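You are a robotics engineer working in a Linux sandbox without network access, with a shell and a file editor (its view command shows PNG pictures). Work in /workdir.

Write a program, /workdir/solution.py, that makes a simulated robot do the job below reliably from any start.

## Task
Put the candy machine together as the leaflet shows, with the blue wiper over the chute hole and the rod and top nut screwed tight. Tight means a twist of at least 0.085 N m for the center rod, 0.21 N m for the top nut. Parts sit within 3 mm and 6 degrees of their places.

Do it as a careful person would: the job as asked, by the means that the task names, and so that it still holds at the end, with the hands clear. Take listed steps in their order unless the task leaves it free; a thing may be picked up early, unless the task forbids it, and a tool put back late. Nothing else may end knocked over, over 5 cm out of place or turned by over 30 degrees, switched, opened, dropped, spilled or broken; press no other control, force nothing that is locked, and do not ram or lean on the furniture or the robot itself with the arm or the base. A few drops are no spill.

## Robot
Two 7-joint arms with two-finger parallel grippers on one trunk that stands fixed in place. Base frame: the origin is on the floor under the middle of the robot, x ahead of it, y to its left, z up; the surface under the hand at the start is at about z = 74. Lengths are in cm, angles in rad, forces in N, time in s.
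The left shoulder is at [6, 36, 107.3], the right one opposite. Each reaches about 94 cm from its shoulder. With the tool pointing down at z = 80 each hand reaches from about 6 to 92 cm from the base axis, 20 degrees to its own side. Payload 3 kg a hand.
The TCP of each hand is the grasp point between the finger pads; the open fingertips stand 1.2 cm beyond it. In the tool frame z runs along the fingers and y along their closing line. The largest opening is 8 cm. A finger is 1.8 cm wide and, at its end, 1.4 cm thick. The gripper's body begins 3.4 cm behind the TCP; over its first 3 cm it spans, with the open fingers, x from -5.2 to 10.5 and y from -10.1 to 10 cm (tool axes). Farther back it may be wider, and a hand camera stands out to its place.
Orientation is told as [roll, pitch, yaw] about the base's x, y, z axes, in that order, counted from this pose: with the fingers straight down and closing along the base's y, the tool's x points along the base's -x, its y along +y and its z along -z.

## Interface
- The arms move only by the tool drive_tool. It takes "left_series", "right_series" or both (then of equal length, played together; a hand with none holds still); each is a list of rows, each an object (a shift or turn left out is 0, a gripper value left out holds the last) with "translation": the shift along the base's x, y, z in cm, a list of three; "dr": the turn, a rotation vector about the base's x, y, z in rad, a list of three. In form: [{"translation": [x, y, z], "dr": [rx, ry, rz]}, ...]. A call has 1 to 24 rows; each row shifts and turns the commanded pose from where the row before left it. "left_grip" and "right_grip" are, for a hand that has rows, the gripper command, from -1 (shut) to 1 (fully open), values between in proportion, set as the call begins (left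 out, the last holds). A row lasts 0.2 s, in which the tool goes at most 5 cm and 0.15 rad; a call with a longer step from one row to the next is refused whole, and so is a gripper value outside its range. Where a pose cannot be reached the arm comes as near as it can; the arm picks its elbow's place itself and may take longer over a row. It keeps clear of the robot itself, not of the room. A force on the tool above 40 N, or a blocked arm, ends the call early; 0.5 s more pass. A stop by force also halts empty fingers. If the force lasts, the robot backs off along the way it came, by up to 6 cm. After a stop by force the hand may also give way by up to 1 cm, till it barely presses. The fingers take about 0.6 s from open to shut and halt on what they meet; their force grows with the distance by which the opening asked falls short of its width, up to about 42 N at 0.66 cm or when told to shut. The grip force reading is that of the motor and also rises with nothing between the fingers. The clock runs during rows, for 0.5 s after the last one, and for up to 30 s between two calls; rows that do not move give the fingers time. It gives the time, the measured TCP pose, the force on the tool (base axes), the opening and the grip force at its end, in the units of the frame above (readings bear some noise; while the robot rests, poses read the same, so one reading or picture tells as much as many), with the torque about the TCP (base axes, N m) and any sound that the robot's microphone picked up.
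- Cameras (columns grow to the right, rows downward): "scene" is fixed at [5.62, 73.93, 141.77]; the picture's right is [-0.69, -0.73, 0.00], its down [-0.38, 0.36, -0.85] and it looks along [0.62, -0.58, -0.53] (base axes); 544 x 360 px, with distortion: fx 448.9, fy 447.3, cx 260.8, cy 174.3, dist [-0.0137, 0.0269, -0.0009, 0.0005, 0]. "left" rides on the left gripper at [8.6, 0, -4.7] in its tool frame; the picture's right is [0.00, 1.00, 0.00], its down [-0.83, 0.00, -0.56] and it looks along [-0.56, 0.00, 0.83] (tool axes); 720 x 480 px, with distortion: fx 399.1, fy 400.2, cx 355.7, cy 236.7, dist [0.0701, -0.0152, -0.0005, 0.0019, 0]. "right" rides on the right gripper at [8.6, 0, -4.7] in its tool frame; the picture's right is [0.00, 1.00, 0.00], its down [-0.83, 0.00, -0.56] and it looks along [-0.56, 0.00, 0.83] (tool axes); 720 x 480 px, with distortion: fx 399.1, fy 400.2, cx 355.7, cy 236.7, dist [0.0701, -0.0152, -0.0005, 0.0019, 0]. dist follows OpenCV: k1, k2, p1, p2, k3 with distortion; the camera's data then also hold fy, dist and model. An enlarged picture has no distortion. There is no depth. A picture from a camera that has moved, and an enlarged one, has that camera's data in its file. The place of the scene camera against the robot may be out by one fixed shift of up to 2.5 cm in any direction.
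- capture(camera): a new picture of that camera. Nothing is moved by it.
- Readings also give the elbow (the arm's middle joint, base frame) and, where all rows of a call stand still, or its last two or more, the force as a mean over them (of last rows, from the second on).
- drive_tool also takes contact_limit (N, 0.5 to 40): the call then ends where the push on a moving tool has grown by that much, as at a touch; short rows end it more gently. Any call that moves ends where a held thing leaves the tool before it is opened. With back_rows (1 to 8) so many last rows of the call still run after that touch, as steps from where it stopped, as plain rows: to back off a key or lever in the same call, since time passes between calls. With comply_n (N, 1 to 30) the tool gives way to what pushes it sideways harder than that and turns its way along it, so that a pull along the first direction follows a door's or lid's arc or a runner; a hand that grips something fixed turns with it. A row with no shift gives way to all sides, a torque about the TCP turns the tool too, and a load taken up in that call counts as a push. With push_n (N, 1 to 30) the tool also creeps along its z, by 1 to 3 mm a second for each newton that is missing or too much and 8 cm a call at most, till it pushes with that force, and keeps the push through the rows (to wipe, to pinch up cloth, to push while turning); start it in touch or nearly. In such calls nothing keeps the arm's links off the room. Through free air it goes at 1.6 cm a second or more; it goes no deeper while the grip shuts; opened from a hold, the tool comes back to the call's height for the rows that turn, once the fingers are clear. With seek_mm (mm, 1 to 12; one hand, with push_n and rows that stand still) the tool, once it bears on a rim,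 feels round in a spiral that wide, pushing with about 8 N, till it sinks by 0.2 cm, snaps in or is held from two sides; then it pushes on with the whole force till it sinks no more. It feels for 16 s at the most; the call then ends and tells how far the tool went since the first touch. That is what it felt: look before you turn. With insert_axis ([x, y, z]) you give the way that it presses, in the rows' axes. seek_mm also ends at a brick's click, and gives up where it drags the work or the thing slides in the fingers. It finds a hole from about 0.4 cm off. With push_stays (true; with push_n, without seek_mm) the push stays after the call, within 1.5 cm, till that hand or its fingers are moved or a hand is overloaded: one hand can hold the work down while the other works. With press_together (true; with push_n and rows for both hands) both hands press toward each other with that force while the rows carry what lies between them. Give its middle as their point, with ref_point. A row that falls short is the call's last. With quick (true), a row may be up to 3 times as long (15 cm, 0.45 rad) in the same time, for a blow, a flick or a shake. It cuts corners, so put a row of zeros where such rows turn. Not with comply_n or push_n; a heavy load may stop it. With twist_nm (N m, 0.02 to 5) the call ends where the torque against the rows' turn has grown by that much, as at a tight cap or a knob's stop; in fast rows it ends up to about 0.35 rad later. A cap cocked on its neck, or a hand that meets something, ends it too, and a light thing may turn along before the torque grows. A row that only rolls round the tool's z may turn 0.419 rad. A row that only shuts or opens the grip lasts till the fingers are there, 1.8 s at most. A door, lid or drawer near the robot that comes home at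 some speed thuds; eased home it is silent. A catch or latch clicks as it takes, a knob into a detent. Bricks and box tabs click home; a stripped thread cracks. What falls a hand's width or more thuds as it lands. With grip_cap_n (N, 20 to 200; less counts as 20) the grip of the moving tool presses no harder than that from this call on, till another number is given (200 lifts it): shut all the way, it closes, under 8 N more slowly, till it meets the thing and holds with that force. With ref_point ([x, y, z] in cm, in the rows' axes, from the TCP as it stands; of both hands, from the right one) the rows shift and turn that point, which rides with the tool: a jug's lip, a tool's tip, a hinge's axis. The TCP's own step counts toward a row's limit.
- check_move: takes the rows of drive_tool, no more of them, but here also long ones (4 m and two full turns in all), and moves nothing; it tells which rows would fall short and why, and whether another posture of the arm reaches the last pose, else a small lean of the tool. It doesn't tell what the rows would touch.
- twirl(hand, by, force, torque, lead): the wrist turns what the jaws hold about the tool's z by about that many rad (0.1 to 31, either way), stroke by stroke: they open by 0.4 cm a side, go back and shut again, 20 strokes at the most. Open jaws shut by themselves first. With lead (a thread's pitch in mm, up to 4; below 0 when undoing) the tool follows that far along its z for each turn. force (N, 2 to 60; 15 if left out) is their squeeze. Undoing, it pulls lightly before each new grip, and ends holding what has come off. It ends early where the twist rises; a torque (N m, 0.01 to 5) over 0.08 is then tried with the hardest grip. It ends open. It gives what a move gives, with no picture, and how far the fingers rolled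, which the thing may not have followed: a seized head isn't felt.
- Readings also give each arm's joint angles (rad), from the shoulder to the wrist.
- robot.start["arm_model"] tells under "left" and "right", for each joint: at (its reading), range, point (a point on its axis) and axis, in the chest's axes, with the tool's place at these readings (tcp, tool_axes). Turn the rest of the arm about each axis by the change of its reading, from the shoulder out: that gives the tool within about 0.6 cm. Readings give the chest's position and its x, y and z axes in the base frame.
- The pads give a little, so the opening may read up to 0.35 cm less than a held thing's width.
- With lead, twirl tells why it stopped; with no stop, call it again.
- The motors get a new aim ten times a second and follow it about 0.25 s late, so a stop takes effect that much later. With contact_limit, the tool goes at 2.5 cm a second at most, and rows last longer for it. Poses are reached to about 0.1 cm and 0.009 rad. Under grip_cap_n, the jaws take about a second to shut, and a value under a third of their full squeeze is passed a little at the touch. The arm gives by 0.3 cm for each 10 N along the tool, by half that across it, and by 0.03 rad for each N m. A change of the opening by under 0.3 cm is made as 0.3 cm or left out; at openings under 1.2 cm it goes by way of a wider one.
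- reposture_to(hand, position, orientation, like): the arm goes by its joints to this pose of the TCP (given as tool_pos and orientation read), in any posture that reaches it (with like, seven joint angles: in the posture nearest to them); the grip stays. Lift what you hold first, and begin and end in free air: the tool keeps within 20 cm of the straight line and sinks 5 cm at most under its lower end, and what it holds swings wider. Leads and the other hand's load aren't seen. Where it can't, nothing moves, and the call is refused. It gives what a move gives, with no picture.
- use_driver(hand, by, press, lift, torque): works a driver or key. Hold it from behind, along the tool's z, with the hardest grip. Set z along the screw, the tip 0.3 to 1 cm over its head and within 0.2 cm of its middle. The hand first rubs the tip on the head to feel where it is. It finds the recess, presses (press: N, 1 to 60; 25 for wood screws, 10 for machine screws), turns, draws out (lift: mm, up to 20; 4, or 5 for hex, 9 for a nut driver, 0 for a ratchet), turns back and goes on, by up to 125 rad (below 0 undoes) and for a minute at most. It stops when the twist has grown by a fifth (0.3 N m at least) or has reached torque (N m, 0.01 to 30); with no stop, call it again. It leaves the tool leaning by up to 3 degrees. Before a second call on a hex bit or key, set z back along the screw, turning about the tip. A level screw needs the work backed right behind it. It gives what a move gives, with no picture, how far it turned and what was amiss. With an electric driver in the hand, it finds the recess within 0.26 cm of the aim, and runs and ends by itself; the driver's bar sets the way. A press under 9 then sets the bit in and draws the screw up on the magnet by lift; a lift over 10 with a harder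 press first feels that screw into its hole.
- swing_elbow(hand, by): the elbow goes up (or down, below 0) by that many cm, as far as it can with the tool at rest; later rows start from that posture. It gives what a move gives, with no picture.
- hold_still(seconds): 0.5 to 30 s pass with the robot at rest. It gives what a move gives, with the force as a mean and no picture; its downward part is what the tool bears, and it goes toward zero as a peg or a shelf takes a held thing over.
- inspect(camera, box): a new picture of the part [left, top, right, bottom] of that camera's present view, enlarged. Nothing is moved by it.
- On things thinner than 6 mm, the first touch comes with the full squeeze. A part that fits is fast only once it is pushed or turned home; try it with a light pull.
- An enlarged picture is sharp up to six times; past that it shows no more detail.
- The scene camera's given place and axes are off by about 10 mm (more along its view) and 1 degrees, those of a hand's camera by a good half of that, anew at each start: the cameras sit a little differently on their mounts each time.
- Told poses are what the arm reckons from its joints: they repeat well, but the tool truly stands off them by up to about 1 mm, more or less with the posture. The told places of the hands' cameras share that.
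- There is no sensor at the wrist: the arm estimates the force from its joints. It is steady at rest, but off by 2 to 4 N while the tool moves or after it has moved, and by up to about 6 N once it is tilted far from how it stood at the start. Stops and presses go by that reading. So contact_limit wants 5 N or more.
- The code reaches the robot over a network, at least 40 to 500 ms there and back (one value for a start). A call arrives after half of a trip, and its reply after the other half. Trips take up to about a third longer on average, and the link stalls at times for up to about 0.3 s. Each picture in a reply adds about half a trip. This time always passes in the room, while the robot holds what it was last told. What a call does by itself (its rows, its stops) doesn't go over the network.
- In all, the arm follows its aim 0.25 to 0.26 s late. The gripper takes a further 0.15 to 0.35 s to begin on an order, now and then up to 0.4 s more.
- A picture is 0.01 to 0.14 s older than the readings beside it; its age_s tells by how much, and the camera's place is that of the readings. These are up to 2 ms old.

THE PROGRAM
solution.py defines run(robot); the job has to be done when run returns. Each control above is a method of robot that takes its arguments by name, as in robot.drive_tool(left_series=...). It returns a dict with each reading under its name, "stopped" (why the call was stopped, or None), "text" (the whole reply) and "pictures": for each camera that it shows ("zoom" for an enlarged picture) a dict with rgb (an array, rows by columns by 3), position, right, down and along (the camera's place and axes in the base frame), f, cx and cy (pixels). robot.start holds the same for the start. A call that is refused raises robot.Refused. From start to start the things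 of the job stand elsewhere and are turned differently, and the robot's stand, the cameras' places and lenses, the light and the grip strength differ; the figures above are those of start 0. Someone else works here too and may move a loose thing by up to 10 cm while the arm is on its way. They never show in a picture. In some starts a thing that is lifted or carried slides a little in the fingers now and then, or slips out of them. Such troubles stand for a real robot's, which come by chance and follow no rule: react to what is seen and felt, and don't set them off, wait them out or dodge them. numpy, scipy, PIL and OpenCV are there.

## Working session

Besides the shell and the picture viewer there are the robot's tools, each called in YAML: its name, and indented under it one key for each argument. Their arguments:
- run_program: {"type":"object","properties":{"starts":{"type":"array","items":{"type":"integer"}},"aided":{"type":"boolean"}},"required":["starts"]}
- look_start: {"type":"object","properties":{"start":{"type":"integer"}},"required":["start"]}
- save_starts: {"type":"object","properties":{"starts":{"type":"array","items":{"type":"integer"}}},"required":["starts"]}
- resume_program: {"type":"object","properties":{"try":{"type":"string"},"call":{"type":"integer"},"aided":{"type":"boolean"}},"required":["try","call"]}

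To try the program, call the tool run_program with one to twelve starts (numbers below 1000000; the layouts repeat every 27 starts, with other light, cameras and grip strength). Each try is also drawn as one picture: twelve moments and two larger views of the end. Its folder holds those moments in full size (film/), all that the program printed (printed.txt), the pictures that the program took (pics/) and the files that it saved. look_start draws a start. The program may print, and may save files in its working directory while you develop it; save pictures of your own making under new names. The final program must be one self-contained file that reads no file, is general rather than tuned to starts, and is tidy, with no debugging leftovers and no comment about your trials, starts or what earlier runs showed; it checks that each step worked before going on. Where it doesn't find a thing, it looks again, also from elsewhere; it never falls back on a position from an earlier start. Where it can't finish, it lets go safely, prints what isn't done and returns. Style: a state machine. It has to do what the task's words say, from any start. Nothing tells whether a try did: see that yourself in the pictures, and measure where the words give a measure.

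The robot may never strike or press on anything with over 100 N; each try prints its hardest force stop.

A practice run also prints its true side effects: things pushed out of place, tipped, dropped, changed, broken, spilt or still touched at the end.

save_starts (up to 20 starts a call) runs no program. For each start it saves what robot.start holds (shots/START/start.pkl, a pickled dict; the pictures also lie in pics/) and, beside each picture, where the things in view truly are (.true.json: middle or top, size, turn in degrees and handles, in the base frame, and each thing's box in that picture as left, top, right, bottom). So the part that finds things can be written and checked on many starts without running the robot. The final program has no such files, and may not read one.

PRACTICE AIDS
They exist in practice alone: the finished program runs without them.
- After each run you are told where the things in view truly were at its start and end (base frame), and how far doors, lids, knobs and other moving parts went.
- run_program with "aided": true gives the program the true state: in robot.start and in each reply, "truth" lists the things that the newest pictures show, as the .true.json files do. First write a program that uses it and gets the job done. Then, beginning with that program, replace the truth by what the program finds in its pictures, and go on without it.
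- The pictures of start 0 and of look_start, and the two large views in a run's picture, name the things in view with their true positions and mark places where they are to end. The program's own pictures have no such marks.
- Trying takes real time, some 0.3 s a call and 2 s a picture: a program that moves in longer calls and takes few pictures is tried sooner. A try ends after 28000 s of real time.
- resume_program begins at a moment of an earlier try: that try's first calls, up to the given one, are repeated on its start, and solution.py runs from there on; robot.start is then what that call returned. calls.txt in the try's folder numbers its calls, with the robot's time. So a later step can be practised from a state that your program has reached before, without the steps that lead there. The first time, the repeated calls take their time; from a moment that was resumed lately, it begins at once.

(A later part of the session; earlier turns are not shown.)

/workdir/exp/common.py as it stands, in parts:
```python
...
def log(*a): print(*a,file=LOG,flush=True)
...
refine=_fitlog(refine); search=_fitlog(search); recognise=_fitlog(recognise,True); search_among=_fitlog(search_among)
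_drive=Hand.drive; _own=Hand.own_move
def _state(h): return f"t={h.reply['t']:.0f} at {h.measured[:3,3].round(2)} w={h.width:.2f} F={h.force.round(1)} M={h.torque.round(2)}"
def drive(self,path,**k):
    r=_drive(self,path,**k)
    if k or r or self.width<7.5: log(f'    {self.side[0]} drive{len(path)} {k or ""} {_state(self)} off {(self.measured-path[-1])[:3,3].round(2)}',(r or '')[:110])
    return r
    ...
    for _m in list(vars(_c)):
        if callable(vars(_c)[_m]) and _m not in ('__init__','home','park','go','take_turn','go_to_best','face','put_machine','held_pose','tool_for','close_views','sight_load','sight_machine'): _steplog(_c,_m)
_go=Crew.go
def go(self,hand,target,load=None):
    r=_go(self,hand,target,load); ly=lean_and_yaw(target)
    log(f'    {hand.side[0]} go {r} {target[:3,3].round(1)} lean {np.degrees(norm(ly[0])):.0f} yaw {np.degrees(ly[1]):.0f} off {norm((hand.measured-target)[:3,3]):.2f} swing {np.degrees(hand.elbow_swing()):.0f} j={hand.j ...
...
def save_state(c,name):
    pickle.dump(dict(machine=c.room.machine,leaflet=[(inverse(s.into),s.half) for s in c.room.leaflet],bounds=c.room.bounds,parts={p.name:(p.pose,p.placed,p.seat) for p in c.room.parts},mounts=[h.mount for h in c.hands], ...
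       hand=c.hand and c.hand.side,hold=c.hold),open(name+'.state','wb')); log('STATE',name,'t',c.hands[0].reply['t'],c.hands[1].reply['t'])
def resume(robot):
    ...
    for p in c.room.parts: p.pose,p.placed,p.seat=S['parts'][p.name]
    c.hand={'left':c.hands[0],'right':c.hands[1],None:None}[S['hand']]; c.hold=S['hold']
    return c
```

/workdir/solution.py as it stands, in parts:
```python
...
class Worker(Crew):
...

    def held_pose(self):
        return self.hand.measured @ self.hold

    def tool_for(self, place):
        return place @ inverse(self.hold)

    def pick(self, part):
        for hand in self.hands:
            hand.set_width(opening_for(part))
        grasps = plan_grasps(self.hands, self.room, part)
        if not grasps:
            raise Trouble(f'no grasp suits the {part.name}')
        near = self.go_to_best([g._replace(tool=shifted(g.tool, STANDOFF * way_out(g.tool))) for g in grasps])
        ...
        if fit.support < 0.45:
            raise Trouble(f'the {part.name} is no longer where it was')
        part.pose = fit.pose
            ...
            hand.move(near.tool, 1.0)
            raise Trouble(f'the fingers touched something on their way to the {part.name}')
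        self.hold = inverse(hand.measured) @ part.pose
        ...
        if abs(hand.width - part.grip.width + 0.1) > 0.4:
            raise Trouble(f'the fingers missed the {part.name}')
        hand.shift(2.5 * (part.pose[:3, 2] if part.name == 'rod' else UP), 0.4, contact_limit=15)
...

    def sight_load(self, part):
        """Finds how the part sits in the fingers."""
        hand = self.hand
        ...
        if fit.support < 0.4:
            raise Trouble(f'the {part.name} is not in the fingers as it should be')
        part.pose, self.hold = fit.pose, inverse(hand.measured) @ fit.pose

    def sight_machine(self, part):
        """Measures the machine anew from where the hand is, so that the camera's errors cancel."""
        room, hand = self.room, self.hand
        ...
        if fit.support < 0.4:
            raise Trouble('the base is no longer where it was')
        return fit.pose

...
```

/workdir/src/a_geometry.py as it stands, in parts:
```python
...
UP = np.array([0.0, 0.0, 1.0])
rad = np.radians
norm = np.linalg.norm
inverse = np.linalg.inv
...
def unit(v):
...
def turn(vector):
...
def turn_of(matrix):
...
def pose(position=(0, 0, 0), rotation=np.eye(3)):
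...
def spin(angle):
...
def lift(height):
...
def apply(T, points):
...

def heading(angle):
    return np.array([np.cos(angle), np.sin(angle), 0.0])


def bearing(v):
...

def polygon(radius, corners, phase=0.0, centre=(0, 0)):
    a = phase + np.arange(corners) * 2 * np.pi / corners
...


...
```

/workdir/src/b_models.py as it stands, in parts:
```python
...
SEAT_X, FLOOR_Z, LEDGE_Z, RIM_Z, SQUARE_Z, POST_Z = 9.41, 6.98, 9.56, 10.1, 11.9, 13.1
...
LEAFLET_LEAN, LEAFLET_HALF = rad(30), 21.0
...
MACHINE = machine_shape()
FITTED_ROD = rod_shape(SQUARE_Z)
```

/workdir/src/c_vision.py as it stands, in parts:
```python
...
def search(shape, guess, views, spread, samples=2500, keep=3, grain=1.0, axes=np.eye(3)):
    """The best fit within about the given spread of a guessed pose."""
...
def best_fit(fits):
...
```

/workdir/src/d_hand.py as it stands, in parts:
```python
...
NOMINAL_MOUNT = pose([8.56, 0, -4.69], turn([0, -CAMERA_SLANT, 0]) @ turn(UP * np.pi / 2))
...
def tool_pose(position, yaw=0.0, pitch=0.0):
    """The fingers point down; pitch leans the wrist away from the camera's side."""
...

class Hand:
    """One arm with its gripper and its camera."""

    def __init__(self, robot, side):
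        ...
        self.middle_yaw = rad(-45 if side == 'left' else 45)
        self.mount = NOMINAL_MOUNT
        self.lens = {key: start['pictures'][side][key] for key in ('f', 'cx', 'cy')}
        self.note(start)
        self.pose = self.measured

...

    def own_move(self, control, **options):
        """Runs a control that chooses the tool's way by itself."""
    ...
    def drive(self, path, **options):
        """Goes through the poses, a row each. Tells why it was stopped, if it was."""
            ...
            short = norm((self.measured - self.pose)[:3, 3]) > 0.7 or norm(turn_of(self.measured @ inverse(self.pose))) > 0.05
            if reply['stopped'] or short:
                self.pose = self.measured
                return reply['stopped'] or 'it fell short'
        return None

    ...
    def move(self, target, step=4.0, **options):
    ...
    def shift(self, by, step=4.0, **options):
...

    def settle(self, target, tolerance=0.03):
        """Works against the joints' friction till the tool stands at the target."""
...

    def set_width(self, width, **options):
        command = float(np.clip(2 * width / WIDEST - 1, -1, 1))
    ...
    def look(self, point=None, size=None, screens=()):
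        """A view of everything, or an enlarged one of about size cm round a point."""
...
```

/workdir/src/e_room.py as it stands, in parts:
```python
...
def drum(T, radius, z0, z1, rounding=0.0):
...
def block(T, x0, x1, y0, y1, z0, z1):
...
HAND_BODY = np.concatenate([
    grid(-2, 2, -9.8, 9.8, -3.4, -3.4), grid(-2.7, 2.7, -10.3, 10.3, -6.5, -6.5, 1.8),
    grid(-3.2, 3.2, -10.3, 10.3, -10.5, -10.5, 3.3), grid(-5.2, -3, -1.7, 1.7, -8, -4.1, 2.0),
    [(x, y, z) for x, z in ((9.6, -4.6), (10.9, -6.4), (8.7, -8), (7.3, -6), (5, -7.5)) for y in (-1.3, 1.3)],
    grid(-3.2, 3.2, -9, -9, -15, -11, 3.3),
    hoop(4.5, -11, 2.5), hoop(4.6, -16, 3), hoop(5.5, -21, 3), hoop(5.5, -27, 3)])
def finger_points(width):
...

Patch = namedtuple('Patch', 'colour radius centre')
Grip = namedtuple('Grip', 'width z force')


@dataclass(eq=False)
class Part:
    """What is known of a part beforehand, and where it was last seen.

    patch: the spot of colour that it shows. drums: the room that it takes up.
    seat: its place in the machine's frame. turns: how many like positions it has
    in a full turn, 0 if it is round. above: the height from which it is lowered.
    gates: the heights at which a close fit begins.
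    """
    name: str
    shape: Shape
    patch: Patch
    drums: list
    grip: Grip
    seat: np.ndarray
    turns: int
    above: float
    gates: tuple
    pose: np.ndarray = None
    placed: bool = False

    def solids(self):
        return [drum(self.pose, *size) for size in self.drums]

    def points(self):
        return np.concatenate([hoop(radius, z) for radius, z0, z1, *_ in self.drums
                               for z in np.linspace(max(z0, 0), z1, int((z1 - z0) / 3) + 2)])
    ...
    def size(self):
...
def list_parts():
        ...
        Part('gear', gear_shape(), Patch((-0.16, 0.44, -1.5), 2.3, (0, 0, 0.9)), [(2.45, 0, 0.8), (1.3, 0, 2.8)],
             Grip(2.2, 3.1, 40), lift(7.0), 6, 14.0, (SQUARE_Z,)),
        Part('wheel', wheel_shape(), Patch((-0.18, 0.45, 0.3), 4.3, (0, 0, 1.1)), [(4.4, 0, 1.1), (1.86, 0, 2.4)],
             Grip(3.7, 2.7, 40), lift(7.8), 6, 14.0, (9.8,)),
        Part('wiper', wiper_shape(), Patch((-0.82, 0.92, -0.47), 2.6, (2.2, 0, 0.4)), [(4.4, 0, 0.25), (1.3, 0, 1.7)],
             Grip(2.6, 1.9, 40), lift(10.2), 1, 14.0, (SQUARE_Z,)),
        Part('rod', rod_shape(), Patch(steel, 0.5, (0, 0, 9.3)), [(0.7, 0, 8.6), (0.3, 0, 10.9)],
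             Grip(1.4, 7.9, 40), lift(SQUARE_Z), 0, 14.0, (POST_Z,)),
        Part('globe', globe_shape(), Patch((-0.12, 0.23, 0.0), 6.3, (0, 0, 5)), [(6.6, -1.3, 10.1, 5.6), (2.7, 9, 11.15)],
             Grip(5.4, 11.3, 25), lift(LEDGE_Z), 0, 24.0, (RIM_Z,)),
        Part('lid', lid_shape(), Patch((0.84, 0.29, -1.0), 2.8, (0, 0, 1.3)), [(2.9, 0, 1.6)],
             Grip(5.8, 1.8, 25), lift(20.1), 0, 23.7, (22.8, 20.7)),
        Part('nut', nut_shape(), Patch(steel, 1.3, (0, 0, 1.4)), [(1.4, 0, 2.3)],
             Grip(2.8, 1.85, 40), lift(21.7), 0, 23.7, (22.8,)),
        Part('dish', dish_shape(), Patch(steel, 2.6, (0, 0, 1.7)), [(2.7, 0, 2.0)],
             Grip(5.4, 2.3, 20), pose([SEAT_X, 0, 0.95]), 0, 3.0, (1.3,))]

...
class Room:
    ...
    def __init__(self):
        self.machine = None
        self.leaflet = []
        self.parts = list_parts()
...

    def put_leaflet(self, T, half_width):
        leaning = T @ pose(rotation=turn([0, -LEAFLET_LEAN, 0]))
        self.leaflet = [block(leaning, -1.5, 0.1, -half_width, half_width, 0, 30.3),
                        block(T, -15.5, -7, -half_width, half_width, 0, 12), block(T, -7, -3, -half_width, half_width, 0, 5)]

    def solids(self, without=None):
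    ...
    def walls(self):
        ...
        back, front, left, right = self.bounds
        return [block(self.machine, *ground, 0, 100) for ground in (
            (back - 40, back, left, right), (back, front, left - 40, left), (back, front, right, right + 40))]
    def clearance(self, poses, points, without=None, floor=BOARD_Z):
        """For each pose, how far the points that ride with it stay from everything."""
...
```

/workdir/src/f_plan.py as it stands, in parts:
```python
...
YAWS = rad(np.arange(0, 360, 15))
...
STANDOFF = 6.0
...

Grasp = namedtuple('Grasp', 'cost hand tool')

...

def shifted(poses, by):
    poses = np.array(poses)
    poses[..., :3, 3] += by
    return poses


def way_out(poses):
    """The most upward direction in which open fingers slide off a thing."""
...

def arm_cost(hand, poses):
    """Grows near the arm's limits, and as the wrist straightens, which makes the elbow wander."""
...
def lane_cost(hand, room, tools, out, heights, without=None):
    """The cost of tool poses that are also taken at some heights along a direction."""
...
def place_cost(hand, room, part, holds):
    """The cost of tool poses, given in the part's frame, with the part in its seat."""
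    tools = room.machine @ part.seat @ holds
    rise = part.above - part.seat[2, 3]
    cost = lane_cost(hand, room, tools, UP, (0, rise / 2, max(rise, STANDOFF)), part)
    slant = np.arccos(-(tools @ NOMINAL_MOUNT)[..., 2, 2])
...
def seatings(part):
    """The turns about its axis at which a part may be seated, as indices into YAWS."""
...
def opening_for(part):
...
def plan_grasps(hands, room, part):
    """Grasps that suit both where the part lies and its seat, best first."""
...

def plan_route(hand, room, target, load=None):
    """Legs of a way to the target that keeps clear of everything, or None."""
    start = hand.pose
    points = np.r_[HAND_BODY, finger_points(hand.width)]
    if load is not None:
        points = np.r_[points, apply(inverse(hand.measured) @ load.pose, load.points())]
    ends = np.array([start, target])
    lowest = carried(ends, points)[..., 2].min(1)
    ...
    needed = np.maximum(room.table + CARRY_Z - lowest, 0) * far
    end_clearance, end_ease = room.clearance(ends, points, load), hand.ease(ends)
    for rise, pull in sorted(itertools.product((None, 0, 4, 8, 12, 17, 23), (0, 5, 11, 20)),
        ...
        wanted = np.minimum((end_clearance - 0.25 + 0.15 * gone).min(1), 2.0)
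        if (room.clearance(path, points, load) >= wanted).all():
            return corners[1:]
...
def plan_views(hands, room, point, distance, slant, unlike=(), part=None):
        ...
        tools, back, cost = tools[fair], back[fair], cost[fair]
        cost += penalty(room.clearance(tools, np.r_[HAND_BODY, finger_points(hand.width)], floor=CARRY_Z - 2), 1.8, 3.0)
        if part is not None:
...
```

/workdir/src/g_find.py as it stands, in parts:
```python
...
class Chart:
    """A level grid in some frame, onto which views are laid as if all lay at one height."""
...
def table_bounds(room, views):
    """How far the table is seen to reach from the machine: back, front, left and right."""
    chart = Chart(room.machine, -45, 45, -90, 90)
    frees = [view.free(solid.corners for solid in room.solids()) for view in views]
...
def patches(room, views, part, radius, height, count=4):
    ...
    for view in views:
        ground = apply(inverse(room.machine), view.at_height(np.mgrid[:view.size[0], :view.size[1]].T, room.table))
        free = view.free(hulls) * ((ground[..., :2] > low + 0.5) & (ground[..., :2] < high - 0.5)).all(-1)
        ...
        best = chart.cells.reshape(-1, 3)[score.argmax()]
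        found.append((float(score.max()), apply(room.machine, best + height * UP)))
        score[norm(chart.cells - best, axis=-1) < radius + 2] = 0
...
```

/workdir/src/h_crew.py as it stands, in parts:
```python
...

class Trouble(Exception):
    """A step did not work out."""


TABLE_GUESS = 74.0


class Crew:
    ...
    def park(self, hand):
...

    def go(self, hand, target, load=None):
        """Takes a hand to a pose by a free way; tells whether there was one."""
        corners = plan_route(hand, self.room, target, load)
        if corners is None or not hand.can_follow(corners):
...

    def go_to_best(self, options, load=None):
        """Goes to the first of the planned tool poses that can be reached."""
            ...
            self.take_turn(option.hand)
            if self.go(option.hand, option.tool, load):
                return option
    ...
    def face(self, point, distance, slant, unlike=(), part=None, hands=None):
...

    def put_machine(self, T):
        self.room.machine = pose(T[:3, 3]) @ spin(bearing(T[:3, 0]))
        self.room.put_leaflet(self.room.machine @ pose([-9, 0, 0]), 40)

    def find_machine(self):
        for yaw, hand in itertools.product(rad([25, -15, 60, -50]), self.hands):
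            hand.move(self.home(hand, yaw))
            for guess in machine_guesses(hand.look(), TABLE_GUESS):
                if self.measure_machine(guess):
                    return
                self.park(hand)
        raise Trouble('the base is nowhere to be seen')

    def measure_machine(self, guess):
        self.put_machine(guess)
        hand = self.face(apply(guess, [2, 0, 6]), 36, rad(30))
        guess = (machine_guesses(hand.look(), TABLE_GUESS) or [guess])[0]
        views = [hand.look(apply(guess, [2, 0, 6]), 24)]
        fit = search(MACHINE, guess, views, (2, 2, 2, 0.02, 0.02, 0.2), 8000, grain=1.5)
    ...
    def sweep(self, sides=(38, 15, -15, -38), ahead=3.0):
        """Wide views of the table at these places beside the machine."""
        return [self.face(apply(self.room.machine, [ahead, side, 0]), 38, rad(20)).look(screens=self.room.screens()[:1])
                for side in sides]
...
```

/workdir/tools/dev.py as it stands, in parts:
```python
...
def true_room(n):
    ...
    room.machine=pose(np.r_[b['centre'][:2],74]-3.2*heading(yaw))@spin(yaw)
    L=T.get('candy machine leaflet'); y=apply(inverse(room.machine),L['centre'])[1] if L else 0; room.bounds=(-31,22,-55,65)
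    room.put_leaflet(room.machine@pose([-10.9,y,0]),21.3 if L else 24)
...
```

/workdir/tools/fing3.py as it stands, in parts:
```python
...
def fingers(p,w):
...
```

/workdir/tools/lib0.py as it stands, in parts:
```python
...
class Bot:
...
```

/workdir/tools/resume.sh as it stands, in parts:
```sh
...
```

```bash
cd /workdir; cp -r src /tmp/src_old; python - <<'EOF'
import re
def sub(f,a,b,n=1):
    s=open(f).read(); assert a in s,(f,a); open(f,'w').write(s.replace(a,b) if n==0 else s.replace(a,b,n))
f='src/d_hand.py'
sub(f,'''class Hand:
    """One arm with its gripper and its camera."""
''','''class Trouble(Exception):
    """A step did not work out."""


class Hand:
    """One arm with its gripper and its camera. load is the part it holds, at pose hold in the tool frame."""
''')
sub(f,'''        self.mount = NOMINAL_MOUNT
''','''        self.mount = NOMINAL_MOUNT
        self.load = self.hold = None
''')
sub(f,'''    def own_move(self''','''    def held_pose(self):
        return self.measured @ self.hold

    def tool_for(self, place):
        return place @ inverse(self.hold)

    def points(self):
        """Points of the hand and its load in the tool frame."""
        return np.concatenate([HAND_BODY, finger_points(self.width)] + ([apply(self.hold, self.load.points())] if self.load else []))

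    def own_move(self''')
sub(f,'''            if reply['stopped'] or short:
                self.pose = self.measured
                return reply['stopped'] or 'it fell short'
''','''            if reply['stopped'] or short:
                self.pose = self.measured
                return reply['stopped'] or 'it fell short'
''')
s=open(f).read()
a=s.index('    def settle('); b=s.index('    def set_width(')
s=s[:a]+'''    def glide(self, target, point, **options):
        """Goes to a target in ever shorter legs, making up for how far friction holds a point of the tool aside."""
        approach = unit(target[:3, 3] - self.pose[:3, 3])
        distance = norm(target[:3, 3] - self.pose[:3, 3])
        offset = np.zeros(3)
        for left, step in ((1.5, 0.5), (0.8, 0.25), (0.35, 0.15), (0.0, 0.12)):
            if left < distance:
                aim = shifted(target, -left * approach)
                stopped = self.move(shifted(aim, offset), step, **options)
                if stopped:
                    return stopped
                offset += 0.8 * (apply(aim, point) - apply(self.measured, point)) * [1, 1, 0]
        return None

'''+s[b:]
open(f,'w').write(s)

f='src/a_geometry.py'
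sub(f,'''def heading(''','''def shifted(poses, by):
    poses = np.array(poses)
    poses[..., :3, 3] += by
    return poses


def heading(''')
f='src/f_plan.py'
sub(f,'''def shifted(poses, by):
    poses = np.array(poses)
    poses[..., :3, 3] += by
    return poses


''','')
sub(f,'''def plan_route(hand, room, target, load=None):''','''def plan_strokes(hands, room, part):
    """Grasps from which a part on the post can be turned clockwise, best first."""
    strokes = []
    yaws = -np.arange(0, 4 * np.pi, STROKE_STEP)
    axis = pose(apply(part.pose, part.grip.z * UP))
    for hand, pitch in itertools.product(hands, rad([0, -8, -16, -24])):
        tools = axis @ np.array([tool_pose((0, 0, 0), yaw, pitch) for yaw in yaws])
        costs = lane_cost(hand, room, tools, UP, (0, STANDOFF), part)
        for rows in (24, 18, 13, 9):
            worst = np.lib.stride_tricks.sliding_window_view(costs, rows + 1).max(1)
            cost = worst.min() + (pitch / rad(12)) ** 2 + 48 / rows
            if np.isfinite(cost):
                strokes.append(Grasp(cost, hand, tools[worst.argmin()], rows))
    return sorted(strokes, key=lambda stroke: stroke.cost)


def plan_route(hand, room, target):''')
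sub(f,'''    start = hand.pose
    points = np.r_[HAND_BODY, finger_points(hand.width)]
    if load is not None:
        points = np.r_[points, apply(inverse(hand.measured) @ load.pose, load.points())]
''','''    start, points = hand.pose, hand.points()
''')
sub(f,'room.clearance(ends, points, load)','room.clearance(ends, points)')
sub(f,'room.clearance(path, points, load)','room.clearance(path, points)')
sub(f,'room.clearance(tools, np.r_[HAND_BODY, finger_points(hand.width)], floor','room.clearance(tools, hand.points(), floor')
sub(f,'''Grasp = namedtuple('Grasp', 'cost hand tool')''','''STROKE_STEP = 0.14

Grasp = namedtuple('Grasp', 'cost hand tool rows', defaults=[0])''')
sub(f,'''    rise = part.above - part.seat[2, 3]
    cost = lane_cost(hand, room, tools, UP, (0, rise / 2, max(rise, STANDOFF)), part)''','''    rise = part.stops[0] - part.seat[2, 3]
    cost = lane_cost(hand, room, tools, UP, (0, rise / 2, max(rise, STANDOFF)), part)''')
sub(f,'''def arm_cost(''','''def backed_off(tool, distance=STANDOFF):
    return shifted(tool, distance * way_out(tool))


def arm_cost(''')

f='src/e_room.py'
s=open(f).read()
a=s.index("Patch = namedtuple"); b=s.index("    def solids(self):\n        return [drum(self.pose")
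s=s[:a]+'''Patch = namedtuple('Patch', 'colour radius centre')
Grip = namedtuple('Grip', 'width z force')
Thread = namedtuple('Thread', 'length twist')
THREAD_PITCH = 0.1


@dataclass(eq=False)
class Part:
    """What is known of a part beforehand, and where it was last seen.

    patch: the spot of colour that it shows. drums: the room that it takes up.
    seat: its place in the machine's frame. turns: how many like positions it has
    in a full turn, 0 if it is round. stops: the heights at which it is held still
    and looked at on its way down. gate: the height at which its close fit begins.
    thread: how far it is screwed down, and with what twist (N m).
    """
    name: str
    shape: Shape
    patch: Patch
    drums: list
    grip: Grip
    seat: np.ndarray
    turns: int
    stops: tuple
    gate: float
    thread: Thread = None
    pose: np.ndarray = None
    placed: bool = False

'''+s[b:]
for a,b in (("6, 14.0, (SQUARE_Z,))","6, (17.0,), SQUARE_Z)"),("6, 14.0, (9.8,))","6, (17.0,), 9.8)"),("1, 14.0, (SQUARE_Z,))","1, (17.0,), SQUARE_Z)"),
            ("0, 14.0, (POST_Z,))","0, (16.0,), POST_Z, Thread(0.6, 0.15))"),("0, 24.0, (RIM_Z,))","0, (25.5, 12.5), RIM_Z)"),("0, 23.7, (22.8, 20.7))","0, (26.5,), 22.8)"),
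            ("0, 23.7, (22.8,))","0, (25.5,), 22.8, Thread(0.6, 0.3))"),("0, 3.0, (1.3,))","0, (5.5,), 1.3)")):
    assert a in s,a; s=s.replace(a,b)
open(f,'w').write(s)

f='src/h_crew.py'
sub(f,'''class Trouble(Exception):
    """A step did not work out."""


''','')
sub(f,'def go(self, hand, target, load=None):','def go(self, hand, target):')
sub(f,'plan_route(hand, self.room, target, load)','plan_route(hand, self.room, target)')
sub(f,'def go_to_best(self, options, load=None):','def go_to_best(self, options):')
sub(f,'self.go(option.hand, option.tool, load)','self.go(option.hand, option.tool)')
sub(f,'''    def put_machine(self, T):
        self.room.machine = pose(T[:3, 3]) @ spin(bearing(T[:3, 0]))
        self.room.put_leaflet(self.room.machine @ pose([-9, 0, 0]), 40)

''','')
sub(f,'self.put_machine(','self.room.put_machine(',0)
f='src/e_room.py'
sub(f,'''    def put_leaflet(self, T, half_width):
        leaning = T @ pose(rotation=turn([0, -LEAFLET_LEAN, 0]))
        self.leaflet = [block(leaning, -1.5, 0.1, -half_width, half_width, 0, 30.3),
                        block(T, -15.5, -7, -half_width, half_width, 0, 12), block(T, -7, -3, -half_width, half_width, 0, 5)]
''','''    def put_machine(self, T):
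        """Notes where the base stands; what sits in it goes along."""
        T = levelled(T)
        for part in self.parts:
            if part.placed:
                part.pose = T @ inverse(self.machine) @ part.pose
        self.machine = T

    def put_leaflet(self, T, half_width):
        leaning = T @ pose(rotation=turn([0, -LEAFLET_LEAN, 0]))
        self.leaflet = [block(leaning, -1.5, 0.1, -half_width, half_width, 0, 30.3),
                        block(T, -15.5, -7, -half_width, half_width, 0, 12), block(T, -7, -3, -half_width, half_width, 0, 5)]

    def put_table(self, T):
        """Notes the frame in which the table's bounds are told; till the leaflet is seen, all behind the base counts as it."""
        self.frame = levelled(T)
        self.put_leaflet(self.frame @ pose([-9, 0, 0]), 40)
''')
sub(f,'''        self.machine = None
''','''        self.machine = self.frame = None
''')
sub(f,'return [block(self.machine, *ground, 0, 100)','return [block(self.frame, *ground, 0, 100)')
f='src/a_geometry.py'
sub(f,'''def polygon(''','''def levelled(T):
    return pose(T[:3, 3]) @ spin(bearing(T[:3, 0]))


def polygon(''')
f='src/g_find.py'
sub(f,'Chart(room.machine,','Chart(room.frame,',0)
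sub(f,'apply(inverse(room.machine), view.at_height','apply(inverse(room.frame), view.at_height')
sub(f,'apply(room.machine, best + height * UP)','apply(room.frame, best + height * UP)')
f='src/h_crew.py'
sub(f,'''    def measure_machine(self, guess):
        self.room.put_machine(guess)
''','''    def measure_machine(self, guess):
        self.room.put_machine(guess)
        self.room.put_table(guess)
''')
sub(f,'''        self.room.put_machine(fit.pose)
        middle =''','''        self.room.put_machine(fit.pose)
        self.room.put_table(fit.pose)
        middle =''')
sub(f,'''        self.room.put_machine(fit.pose)
        return fit.support > 0.5''','''        self.room.put_machine(fit.pose)
        self.room.put_table(fit.pose)
        return fit.support > 0.5''')
sub(f,'self.face(apply(self.room.machine, [ahead','self.face(apply(self.room.frame, [ahead')
EOF
cat > src/i_work.py <<'EOF'
# ---------------------------------------------------------------- handling the parts

TOUCH = 7.0
SLIDE = np.array([0.4, 0.04, 0.4, 0.02, 0.15, 0.05])


class Worker(Crew):
    """Picks parts up, fits them and screws them down."""

    def reach_round(self, part, grasps):
        """Brings open fingers round a part by the best grasp that can be reached, and gives that grasp."""
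        if not grasps:
            raise Trouble(f'no grasp suits the {part.name}')
        for hand in {grasp.hand for grasp in grasps[:12]}:
            hand.set_width(opening_for(part))
        near = self.go_to_best([grasp._replace(tool=backed_off(grasp.tool)) for grasp in grasps])
        hand, tool = near.hand, backed_off(near.tool, -STANDOFF)
        view = hand.look(part.middle(), part.size() + 2, self.room.screens(part))
        fit = refine(part.shape, part.pose, [view], spread=(0.1, 0.1, 0.05, 0.02, 0.02, 0.05))
        if fit.support < 0.45:
            raise Trouble(f'the {part.name} is no longer where it was')
        tool[:3, 3] = apply(fit.pose @ inverse(part.pose), tool[:3, 3])
        part.pose = fit.pose
        if hand.glide(tool, np.zeros(3), contact_limit=TOUCH) and norm((hand.measured - tool)[:3, 3]) > 0.6:
            raise Trouble(f'the fingers touched something on their way to the {part.name}')
        return near._replace(tool=tool)

    def clasp(self, hand, part, force):
        hand.set_width(0, grip_cap_n=force)
        if abs(hand.width - part.grip.width + 0.1) > 0.4:
            raise Trouble(f'the fingers missed the {part.name}')

    def pick(self, part, grasps):
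        hand = self.reach_round(part, grasps).hand
        self.clasp(hand, part, part.grip.force)
        hand.load, hand.hold = part, inverse(hand.measured) @ part.pose
        part.pose, part.placed = None, False
        hand.shift(2.5 * UP, 0.4, contact_limit=15)
        hand.shift(4 * UP, 1.5)
        self.sight_load(hand)
        return hand

    def sight_load(self, hand):
        """Finds how the part sits in the fingers."""
        part, axes = hand.load, hand.measured[:3, :3]
        view = hand.look(apply(hand.held_pose(), part.shape.middle), part.size() + 1.5)
        fit = search(part.shape, hand.held_pose(), [view], SLIDE, 1500, grain=0.5, axes=axes)
        if fit.support < 0.6:
            fit = best_fit([fit, search(part.shape, hand.held_pose(), [view], 3.5 * SLIDE, 8000, grain=0.7, axes=axes)])
        if fit.support < 0.4:
            raise Trouble(f'the {part.name} is not in the fingers as it should be')
        hand.hold = inverse(hand.measured) @ fit.pose

    def sight_machine(self, hand):
        """Measures the machine anew from where the hand is, so that the camera's errors cancel."""
        room = self.room
        screens = room.screens()[1:] + ([(hand.load.shape, hand.held_pose())] if hand.load else [])
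        post, tip = (FITTED_ROD, 21.5) if room.part('rod').placed else (MACHINE, 11.5)
        views = [hand.look(apply(room.machine, [2, 0, 7]), 20, screens),
                 hand.look(apply(room.machine, tip * UP), 6, screens)]
        fit = refine([MACHINE, post], room.machine, views, (0.3, 0.15, 0.08, 0.05), (0.3, 0.3, 0.1, 0.002, 0.002, 0.02))
        if fit.support < 0.4:
            raise Trouble('the base is no longer where it was')
        room.put_machine(fit.pose)

    def tool_over(self, hand, seat, height):
        """The tool's pose with its load at a height over a seat, both in the machine's frame."""
        return hand.tool_for(self.room.machine @ lift(height - seat[2, 3]) @ seat)

    def carry(self, hand):
        """Takes the load over its seat, and gives the seat as turned for that."""
        part = hand.load
        turnings = np.array([spin(yaw) for yaw in YAWS[seatings(part)]])
        costs = place_cost(hand, self.room, part, turnings @ inverse(hand.hold))
        options = [Grasp(cost, hand, self.tool_over(hand, part.seat @ turning, part.stops[0]), turning)
                   for cost, turning in zip(costs, turnings) if np.isfinite(cost)]
        return part.seat @ self.go_to_best(sorted(options, key=lambda option: option.cost)).rows

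    def aim(self, hand, seat, height):
        if hand.move(self.tool_over(hand, seat, height), 0.5, contact_limit=TOUCH):
            raise Trouble(f'the {hand.load.name} touched something over its seat')
        self.sight_load(hand)
        self.sight_machine(hand)

    def lower(self, hand, seat):
        """Lowers the load into its seat, or onto its thread; tells whether it got there."""
        part = hand.load
        end = seat[2, 3] + (part.thread.length if part.thread else 0)

        def gap():
            return hand.held_pose()[2, 3] - self.room.table - end

        stopped = hand.glide(self.tool_over(hand, seat, part.gate + 0.3), hand.hold[:3, 3], contact_limit=TOUCH)
        stopped = stopped or hand.shift(-min(0.7, gap() - 0.1) * UP, 0.1, contact_limit=TOUCH)
        for _ in range(3):
            if not stopped and gap() > 0.4:
                stopped = hand.shift(-(gap() - 0.2) * UP, 0.3, contact_limit=TOUCH)
            if not stopped:
                hand.shift(-(gap() + 0.6) * UP, 0.05, contact_limit=TOUCH)
            if gap() < 0.2:
                return True
            stopped = None
            hand.feel_in()
        return gap() < 0.2

    def let_go(self, hand):
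        part = hand.load
        part.pose, hand.load = hand.held_pose(), None
        hand.set_width(part.grip.width + 1.0)
        hand.shift(STANDOFF * way_out(hand.pose), 1.0)

    def screw(self, part):
        """Turns a part down its thread stroke by stroke, till two strokes in a row meet its twist."""
        stroke = self.reach_round(part, plan_strokes(self.hands, self.room, part))
        hand, start = stroke.hand, stroke.hand.pose
        axis = pose(stroke.tool[:3, 3])
        angles = STROKE_STEP * np.arange(stroke.rows + 1)
        travel = part.pose[2, 3] - self.room.table - part.seat[2, 3]
        turned, firm = 0.0, 0
        while firm < 2 and turned * THREAD_PITCH / (2 * np.pi) < travel + 0.4:
            sunk = np.minimum((turned + angles) * THREAD_PITCH / (2 * np.pi), travel)
            path = np.array([lift(-depth) @ axis @ spin(-angle) @ inverse(axis) @ start for angle, depth in zip(angles, sunk)])
            self.clasp(hand, part, 200)
            stopped = hand.drive(path[1:], twist_nm=part.thread.twist)
            done = norm(turn_of(path @ inverse(hand.pose)), axis=1).argmin()
            hand.set_width(part.grip.width + 1.0)
            hand.drive(shifted(path[done::-1], (sunk[done::-1] - sunk[done])[:, None] * UP))
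            turned += max(angles[done], 1.0)
            firm = firm + 1 if stopped and 'torque' in stopped else 0
        hand.shift(STANDOFF * way_out(hand.pose), 1.0)
        part.pose = shifted(part.pose, -travel * UP)
        return hand, firm == 2

    def check_seat(self, hand, part):
        room = self.room
        views = [hand.look(part.middle(), part.size() + 2, room.screens(part))]
        fit = refine(part.shape, part.pose, views, spread=(0.2, 0.2, 0.3, 0.05, 0.05, 0.1))
        part.pose, part.placed = fit.pose, True
        return fit
EOF
python - <<'EOF'
f='/workdir/src/d_hand.py'
s=open(f).read()
s=s.replace('''    def set_width(''','''    def feel_in(self):
        """Presses lightly down and feels round for the way in."""
        self.drive([self.pose] * 2, push_n=8, seek_mm=3, insert_axis=[0, 0, -1])
        self.pose = self.measured

    def set_width(''',1)
open(f,'w').write(s)
f='/workdir/exp/common.py'
s=open(f).read()
s=s.replace("def go(self,hand,target,load=None):\n    r=_go(self,hand,target,load)","def go(self,hand,target):\n    r=_go(self,hand,target)")
s=s.replace("'sight_load','sight_machine')","'sight_load','sight_machine','tool_over','clasp')")
s=s.replace("hand=c.hand and c.hand.side,hold=c.hold)","frame=c.room.frame,loads=[(h.load and h.load.name,h.hold) for h in c.hands])")
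s=s.replace("""    c.hand={'left':c.hands[0],'right':c.hands[1],None:None}[S['hand']]; c.hold=S['hold']
""","""    c.room.frame=S.get('frame',S['machine'])
    for h,(name,hold) in zip(c.hands,S.get('loads',[(None,None)]*2)): h.load=name and c.room.part(name); h.hold=hold
""")
s=s.replace("""    if k or r or self.width<7.5: log(f'    {self.side[0]} drive{len(path)} {k or ""} {_state(self)} off {(self.measured-path[-1])[:3,3].round(2)}',(r or '')[:110])""",
"""    extra=[l for l in self.reply['text'].split('\\n') if l and not l.startswith(('left','right','chest','t:','stopped'))]
    log(f'    {self.side[0]} drive{len(path)} {" ".join(f"{a}={b}" for a,b in k.items())} {_state(self)} off {(self.measured-path[-1])[:3,3].round(2)}',(r or '')[:160].replace('the force on the tool changed by as much as was asked','TOUCH').split('; the commanded')[0],extra or '') if len(path) else 0""")
s=s.replace("w={h.width:.2f}","w={h.width:.2f} g={h.reply[h.side+'_grip_force']:.0f}")
open(f,'w').write(s)
f='/workdir/tools/dev.py'
s=open(f).read()
s=s.replace("    L=T.get('candy machine leaflet')","    room.frame=room.machine\n    L=T.get('candy machine leaflet')")
open(f,'w').write(s)
EOF
cat > exp/e9.py <<'EOF'
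def run(robot):
    c=resume(robot); h=c.hands[0]; room=c.room
    room.put_machine(pose([73.99,10.18,73.99])@spin(np.pi)); 
    for p in room.parts[:4]: p.pose=room.machine@p.seat; p.placed=True
    h.shift(6*UP,1.0)
    p=room.part('rod'); p.pose=shifted(p.pose,0.05*UP)
    log(c.screw(p)); c.check_seat(h,p); log('rel',show(inverse(room.machine)@p.pose))
    for p in room.parts[4:]:
        h=c.pick(p,plan_grasps(c.hands,room,p)); seat=c.carry(h)
        for z in p.stops: c.aim(h,seat,z)
        save_state(c,p.name+'_hover')
        ok=c.lower(h,seat); log('lowered',ok,show(inverse(room.machine)@h.held_pose()))
        if not ok and not p.thread: return
        c.let_go(h); c.check_seat(h,p); log('rel',show(inverse(room.machine)@p.pose)); save_state(c,p.name+'_set')
        if p.thread:
            h,ok=c.screw(p); log('screwed',ok); c.check_seat(h,p); log('rel',show(inverse(room.machine)@p.pose)); save_state(c,p.name+'_tight')
    for h in c.hands: c.park(h)
EOF
tools/resume.sh exp/e9.py runs/014_start14/turned.state; grep -n "HAND_BODY\|finger_points" src/d_hand.py
```

```text
1696 solution.py
61:        return np.concatenate([HAND_BODY, finger_points(self.width)] + ([apply(self.hold, self.load.points())] if self.load else []))
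```

resume_program:
  try: "014_start14"
  call: 336

```text
start 14: the program crashed; ended at 987 s after 234 calls; force stops 0; side effects: candy dish is still touched; picture: runs/017_start14/film.png
truly, at the start (base frame, cm): drive gear middle [58.5, -17.8, 75.4], turned 171.0 degrees; portion wheel middle [62.3, -5.1, 76.0], turned 160.0 degrees; wiper middle [61.7, -27.5, 75.6], turned 114.0 degrees; globe middle [72.9, 49.8, 80.5], turned -85.0 degrees; globe lid middle [74.5, 25.7, 75.7], turned 125.0 degrees; catch dish middle [58.5, 28.4, 75.6], turned 105.0 degrees; center rod middle [77.4, -27.7, 80.3], turned -2.0 degrees; top nut middle [79.8, -14.4, 76.0], turned 135.0 degrees; candy machine base middle [70.8, 10.2, 80.5], turned -90.0 degrees; candy machine handle middle [74.0, 3.4, 78.1], turned to -720.0 degrees (shut -720.0, open 720.0); wheel board middle [72.7, -16.5, 75.1], turned -92.0 degrees; globe board middle [71.1, 38.1, 74.4], turned -99.0 degrees
truly, at the end (base frame, cm): drive gear middle [73.9, 10.0, 82.4], turned 149.0 degrees; portion wheel middle [73.9, 10.1, 83.0], turned -90.0 degrees; wiper middle [72.4, 10.0, 85.1], turned -89.0 degrees; globe middle [73.9, 10.1, 89.2], turned -21.0 degrees; globe lid middle [73.9, 10.1, 95.0], turned -24.0 degrees; catch dish middle [58.5, 28.4, 82.1], turned 105.0 degrees; center rod middle [73.9, 10.1, 91.5], turned 131.0 degrees; top nut middle [73.9, 10.1, 96.9], turned 92.0 degrees; globe board middle [71.1, 38.1, 74.4], turned -99.0 degrees; candy machine base middle [70.7, 10.1, 80.5], turned -91.0 degrees; candy machine leaflet middle [94.6, 10.2, 87.3], turned -90.0 degrees
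truly, parts that move: candy machine handle turns from -720 (shut) to 720 (open) degrees: -720 at the start, -720 to -720 on the way, -720 at the end
Traceback (most recent call last):
  File "solution.py", line 1688, in run
    h=c.pick(p,plan_grasps(c.hands,room,p)); seat=c.carry(h)
                                                  ~~~~~~~^^^
  File "solution.py", line 1644, in w
    try: return fn(self,*a,**k)
                ~~^^^^^^^^^^^^^
  File "solution.py", line 1523, in carry
    return part.seat @ self.go_to_best(sorted(options, key=lambda option: option.cost)).rows
                       ~~~~~~~~~~~~~~~^^^^^^^^^^^^^^^^^^^^^^^^^^^^^^^^^^^^^^^^^^^^^^^^^
  File "solution.py", line 1382, in go_to_best
    raise Trouble('no way leads to the next place')
<run_path>.Trouble: no way leads to the next place
```

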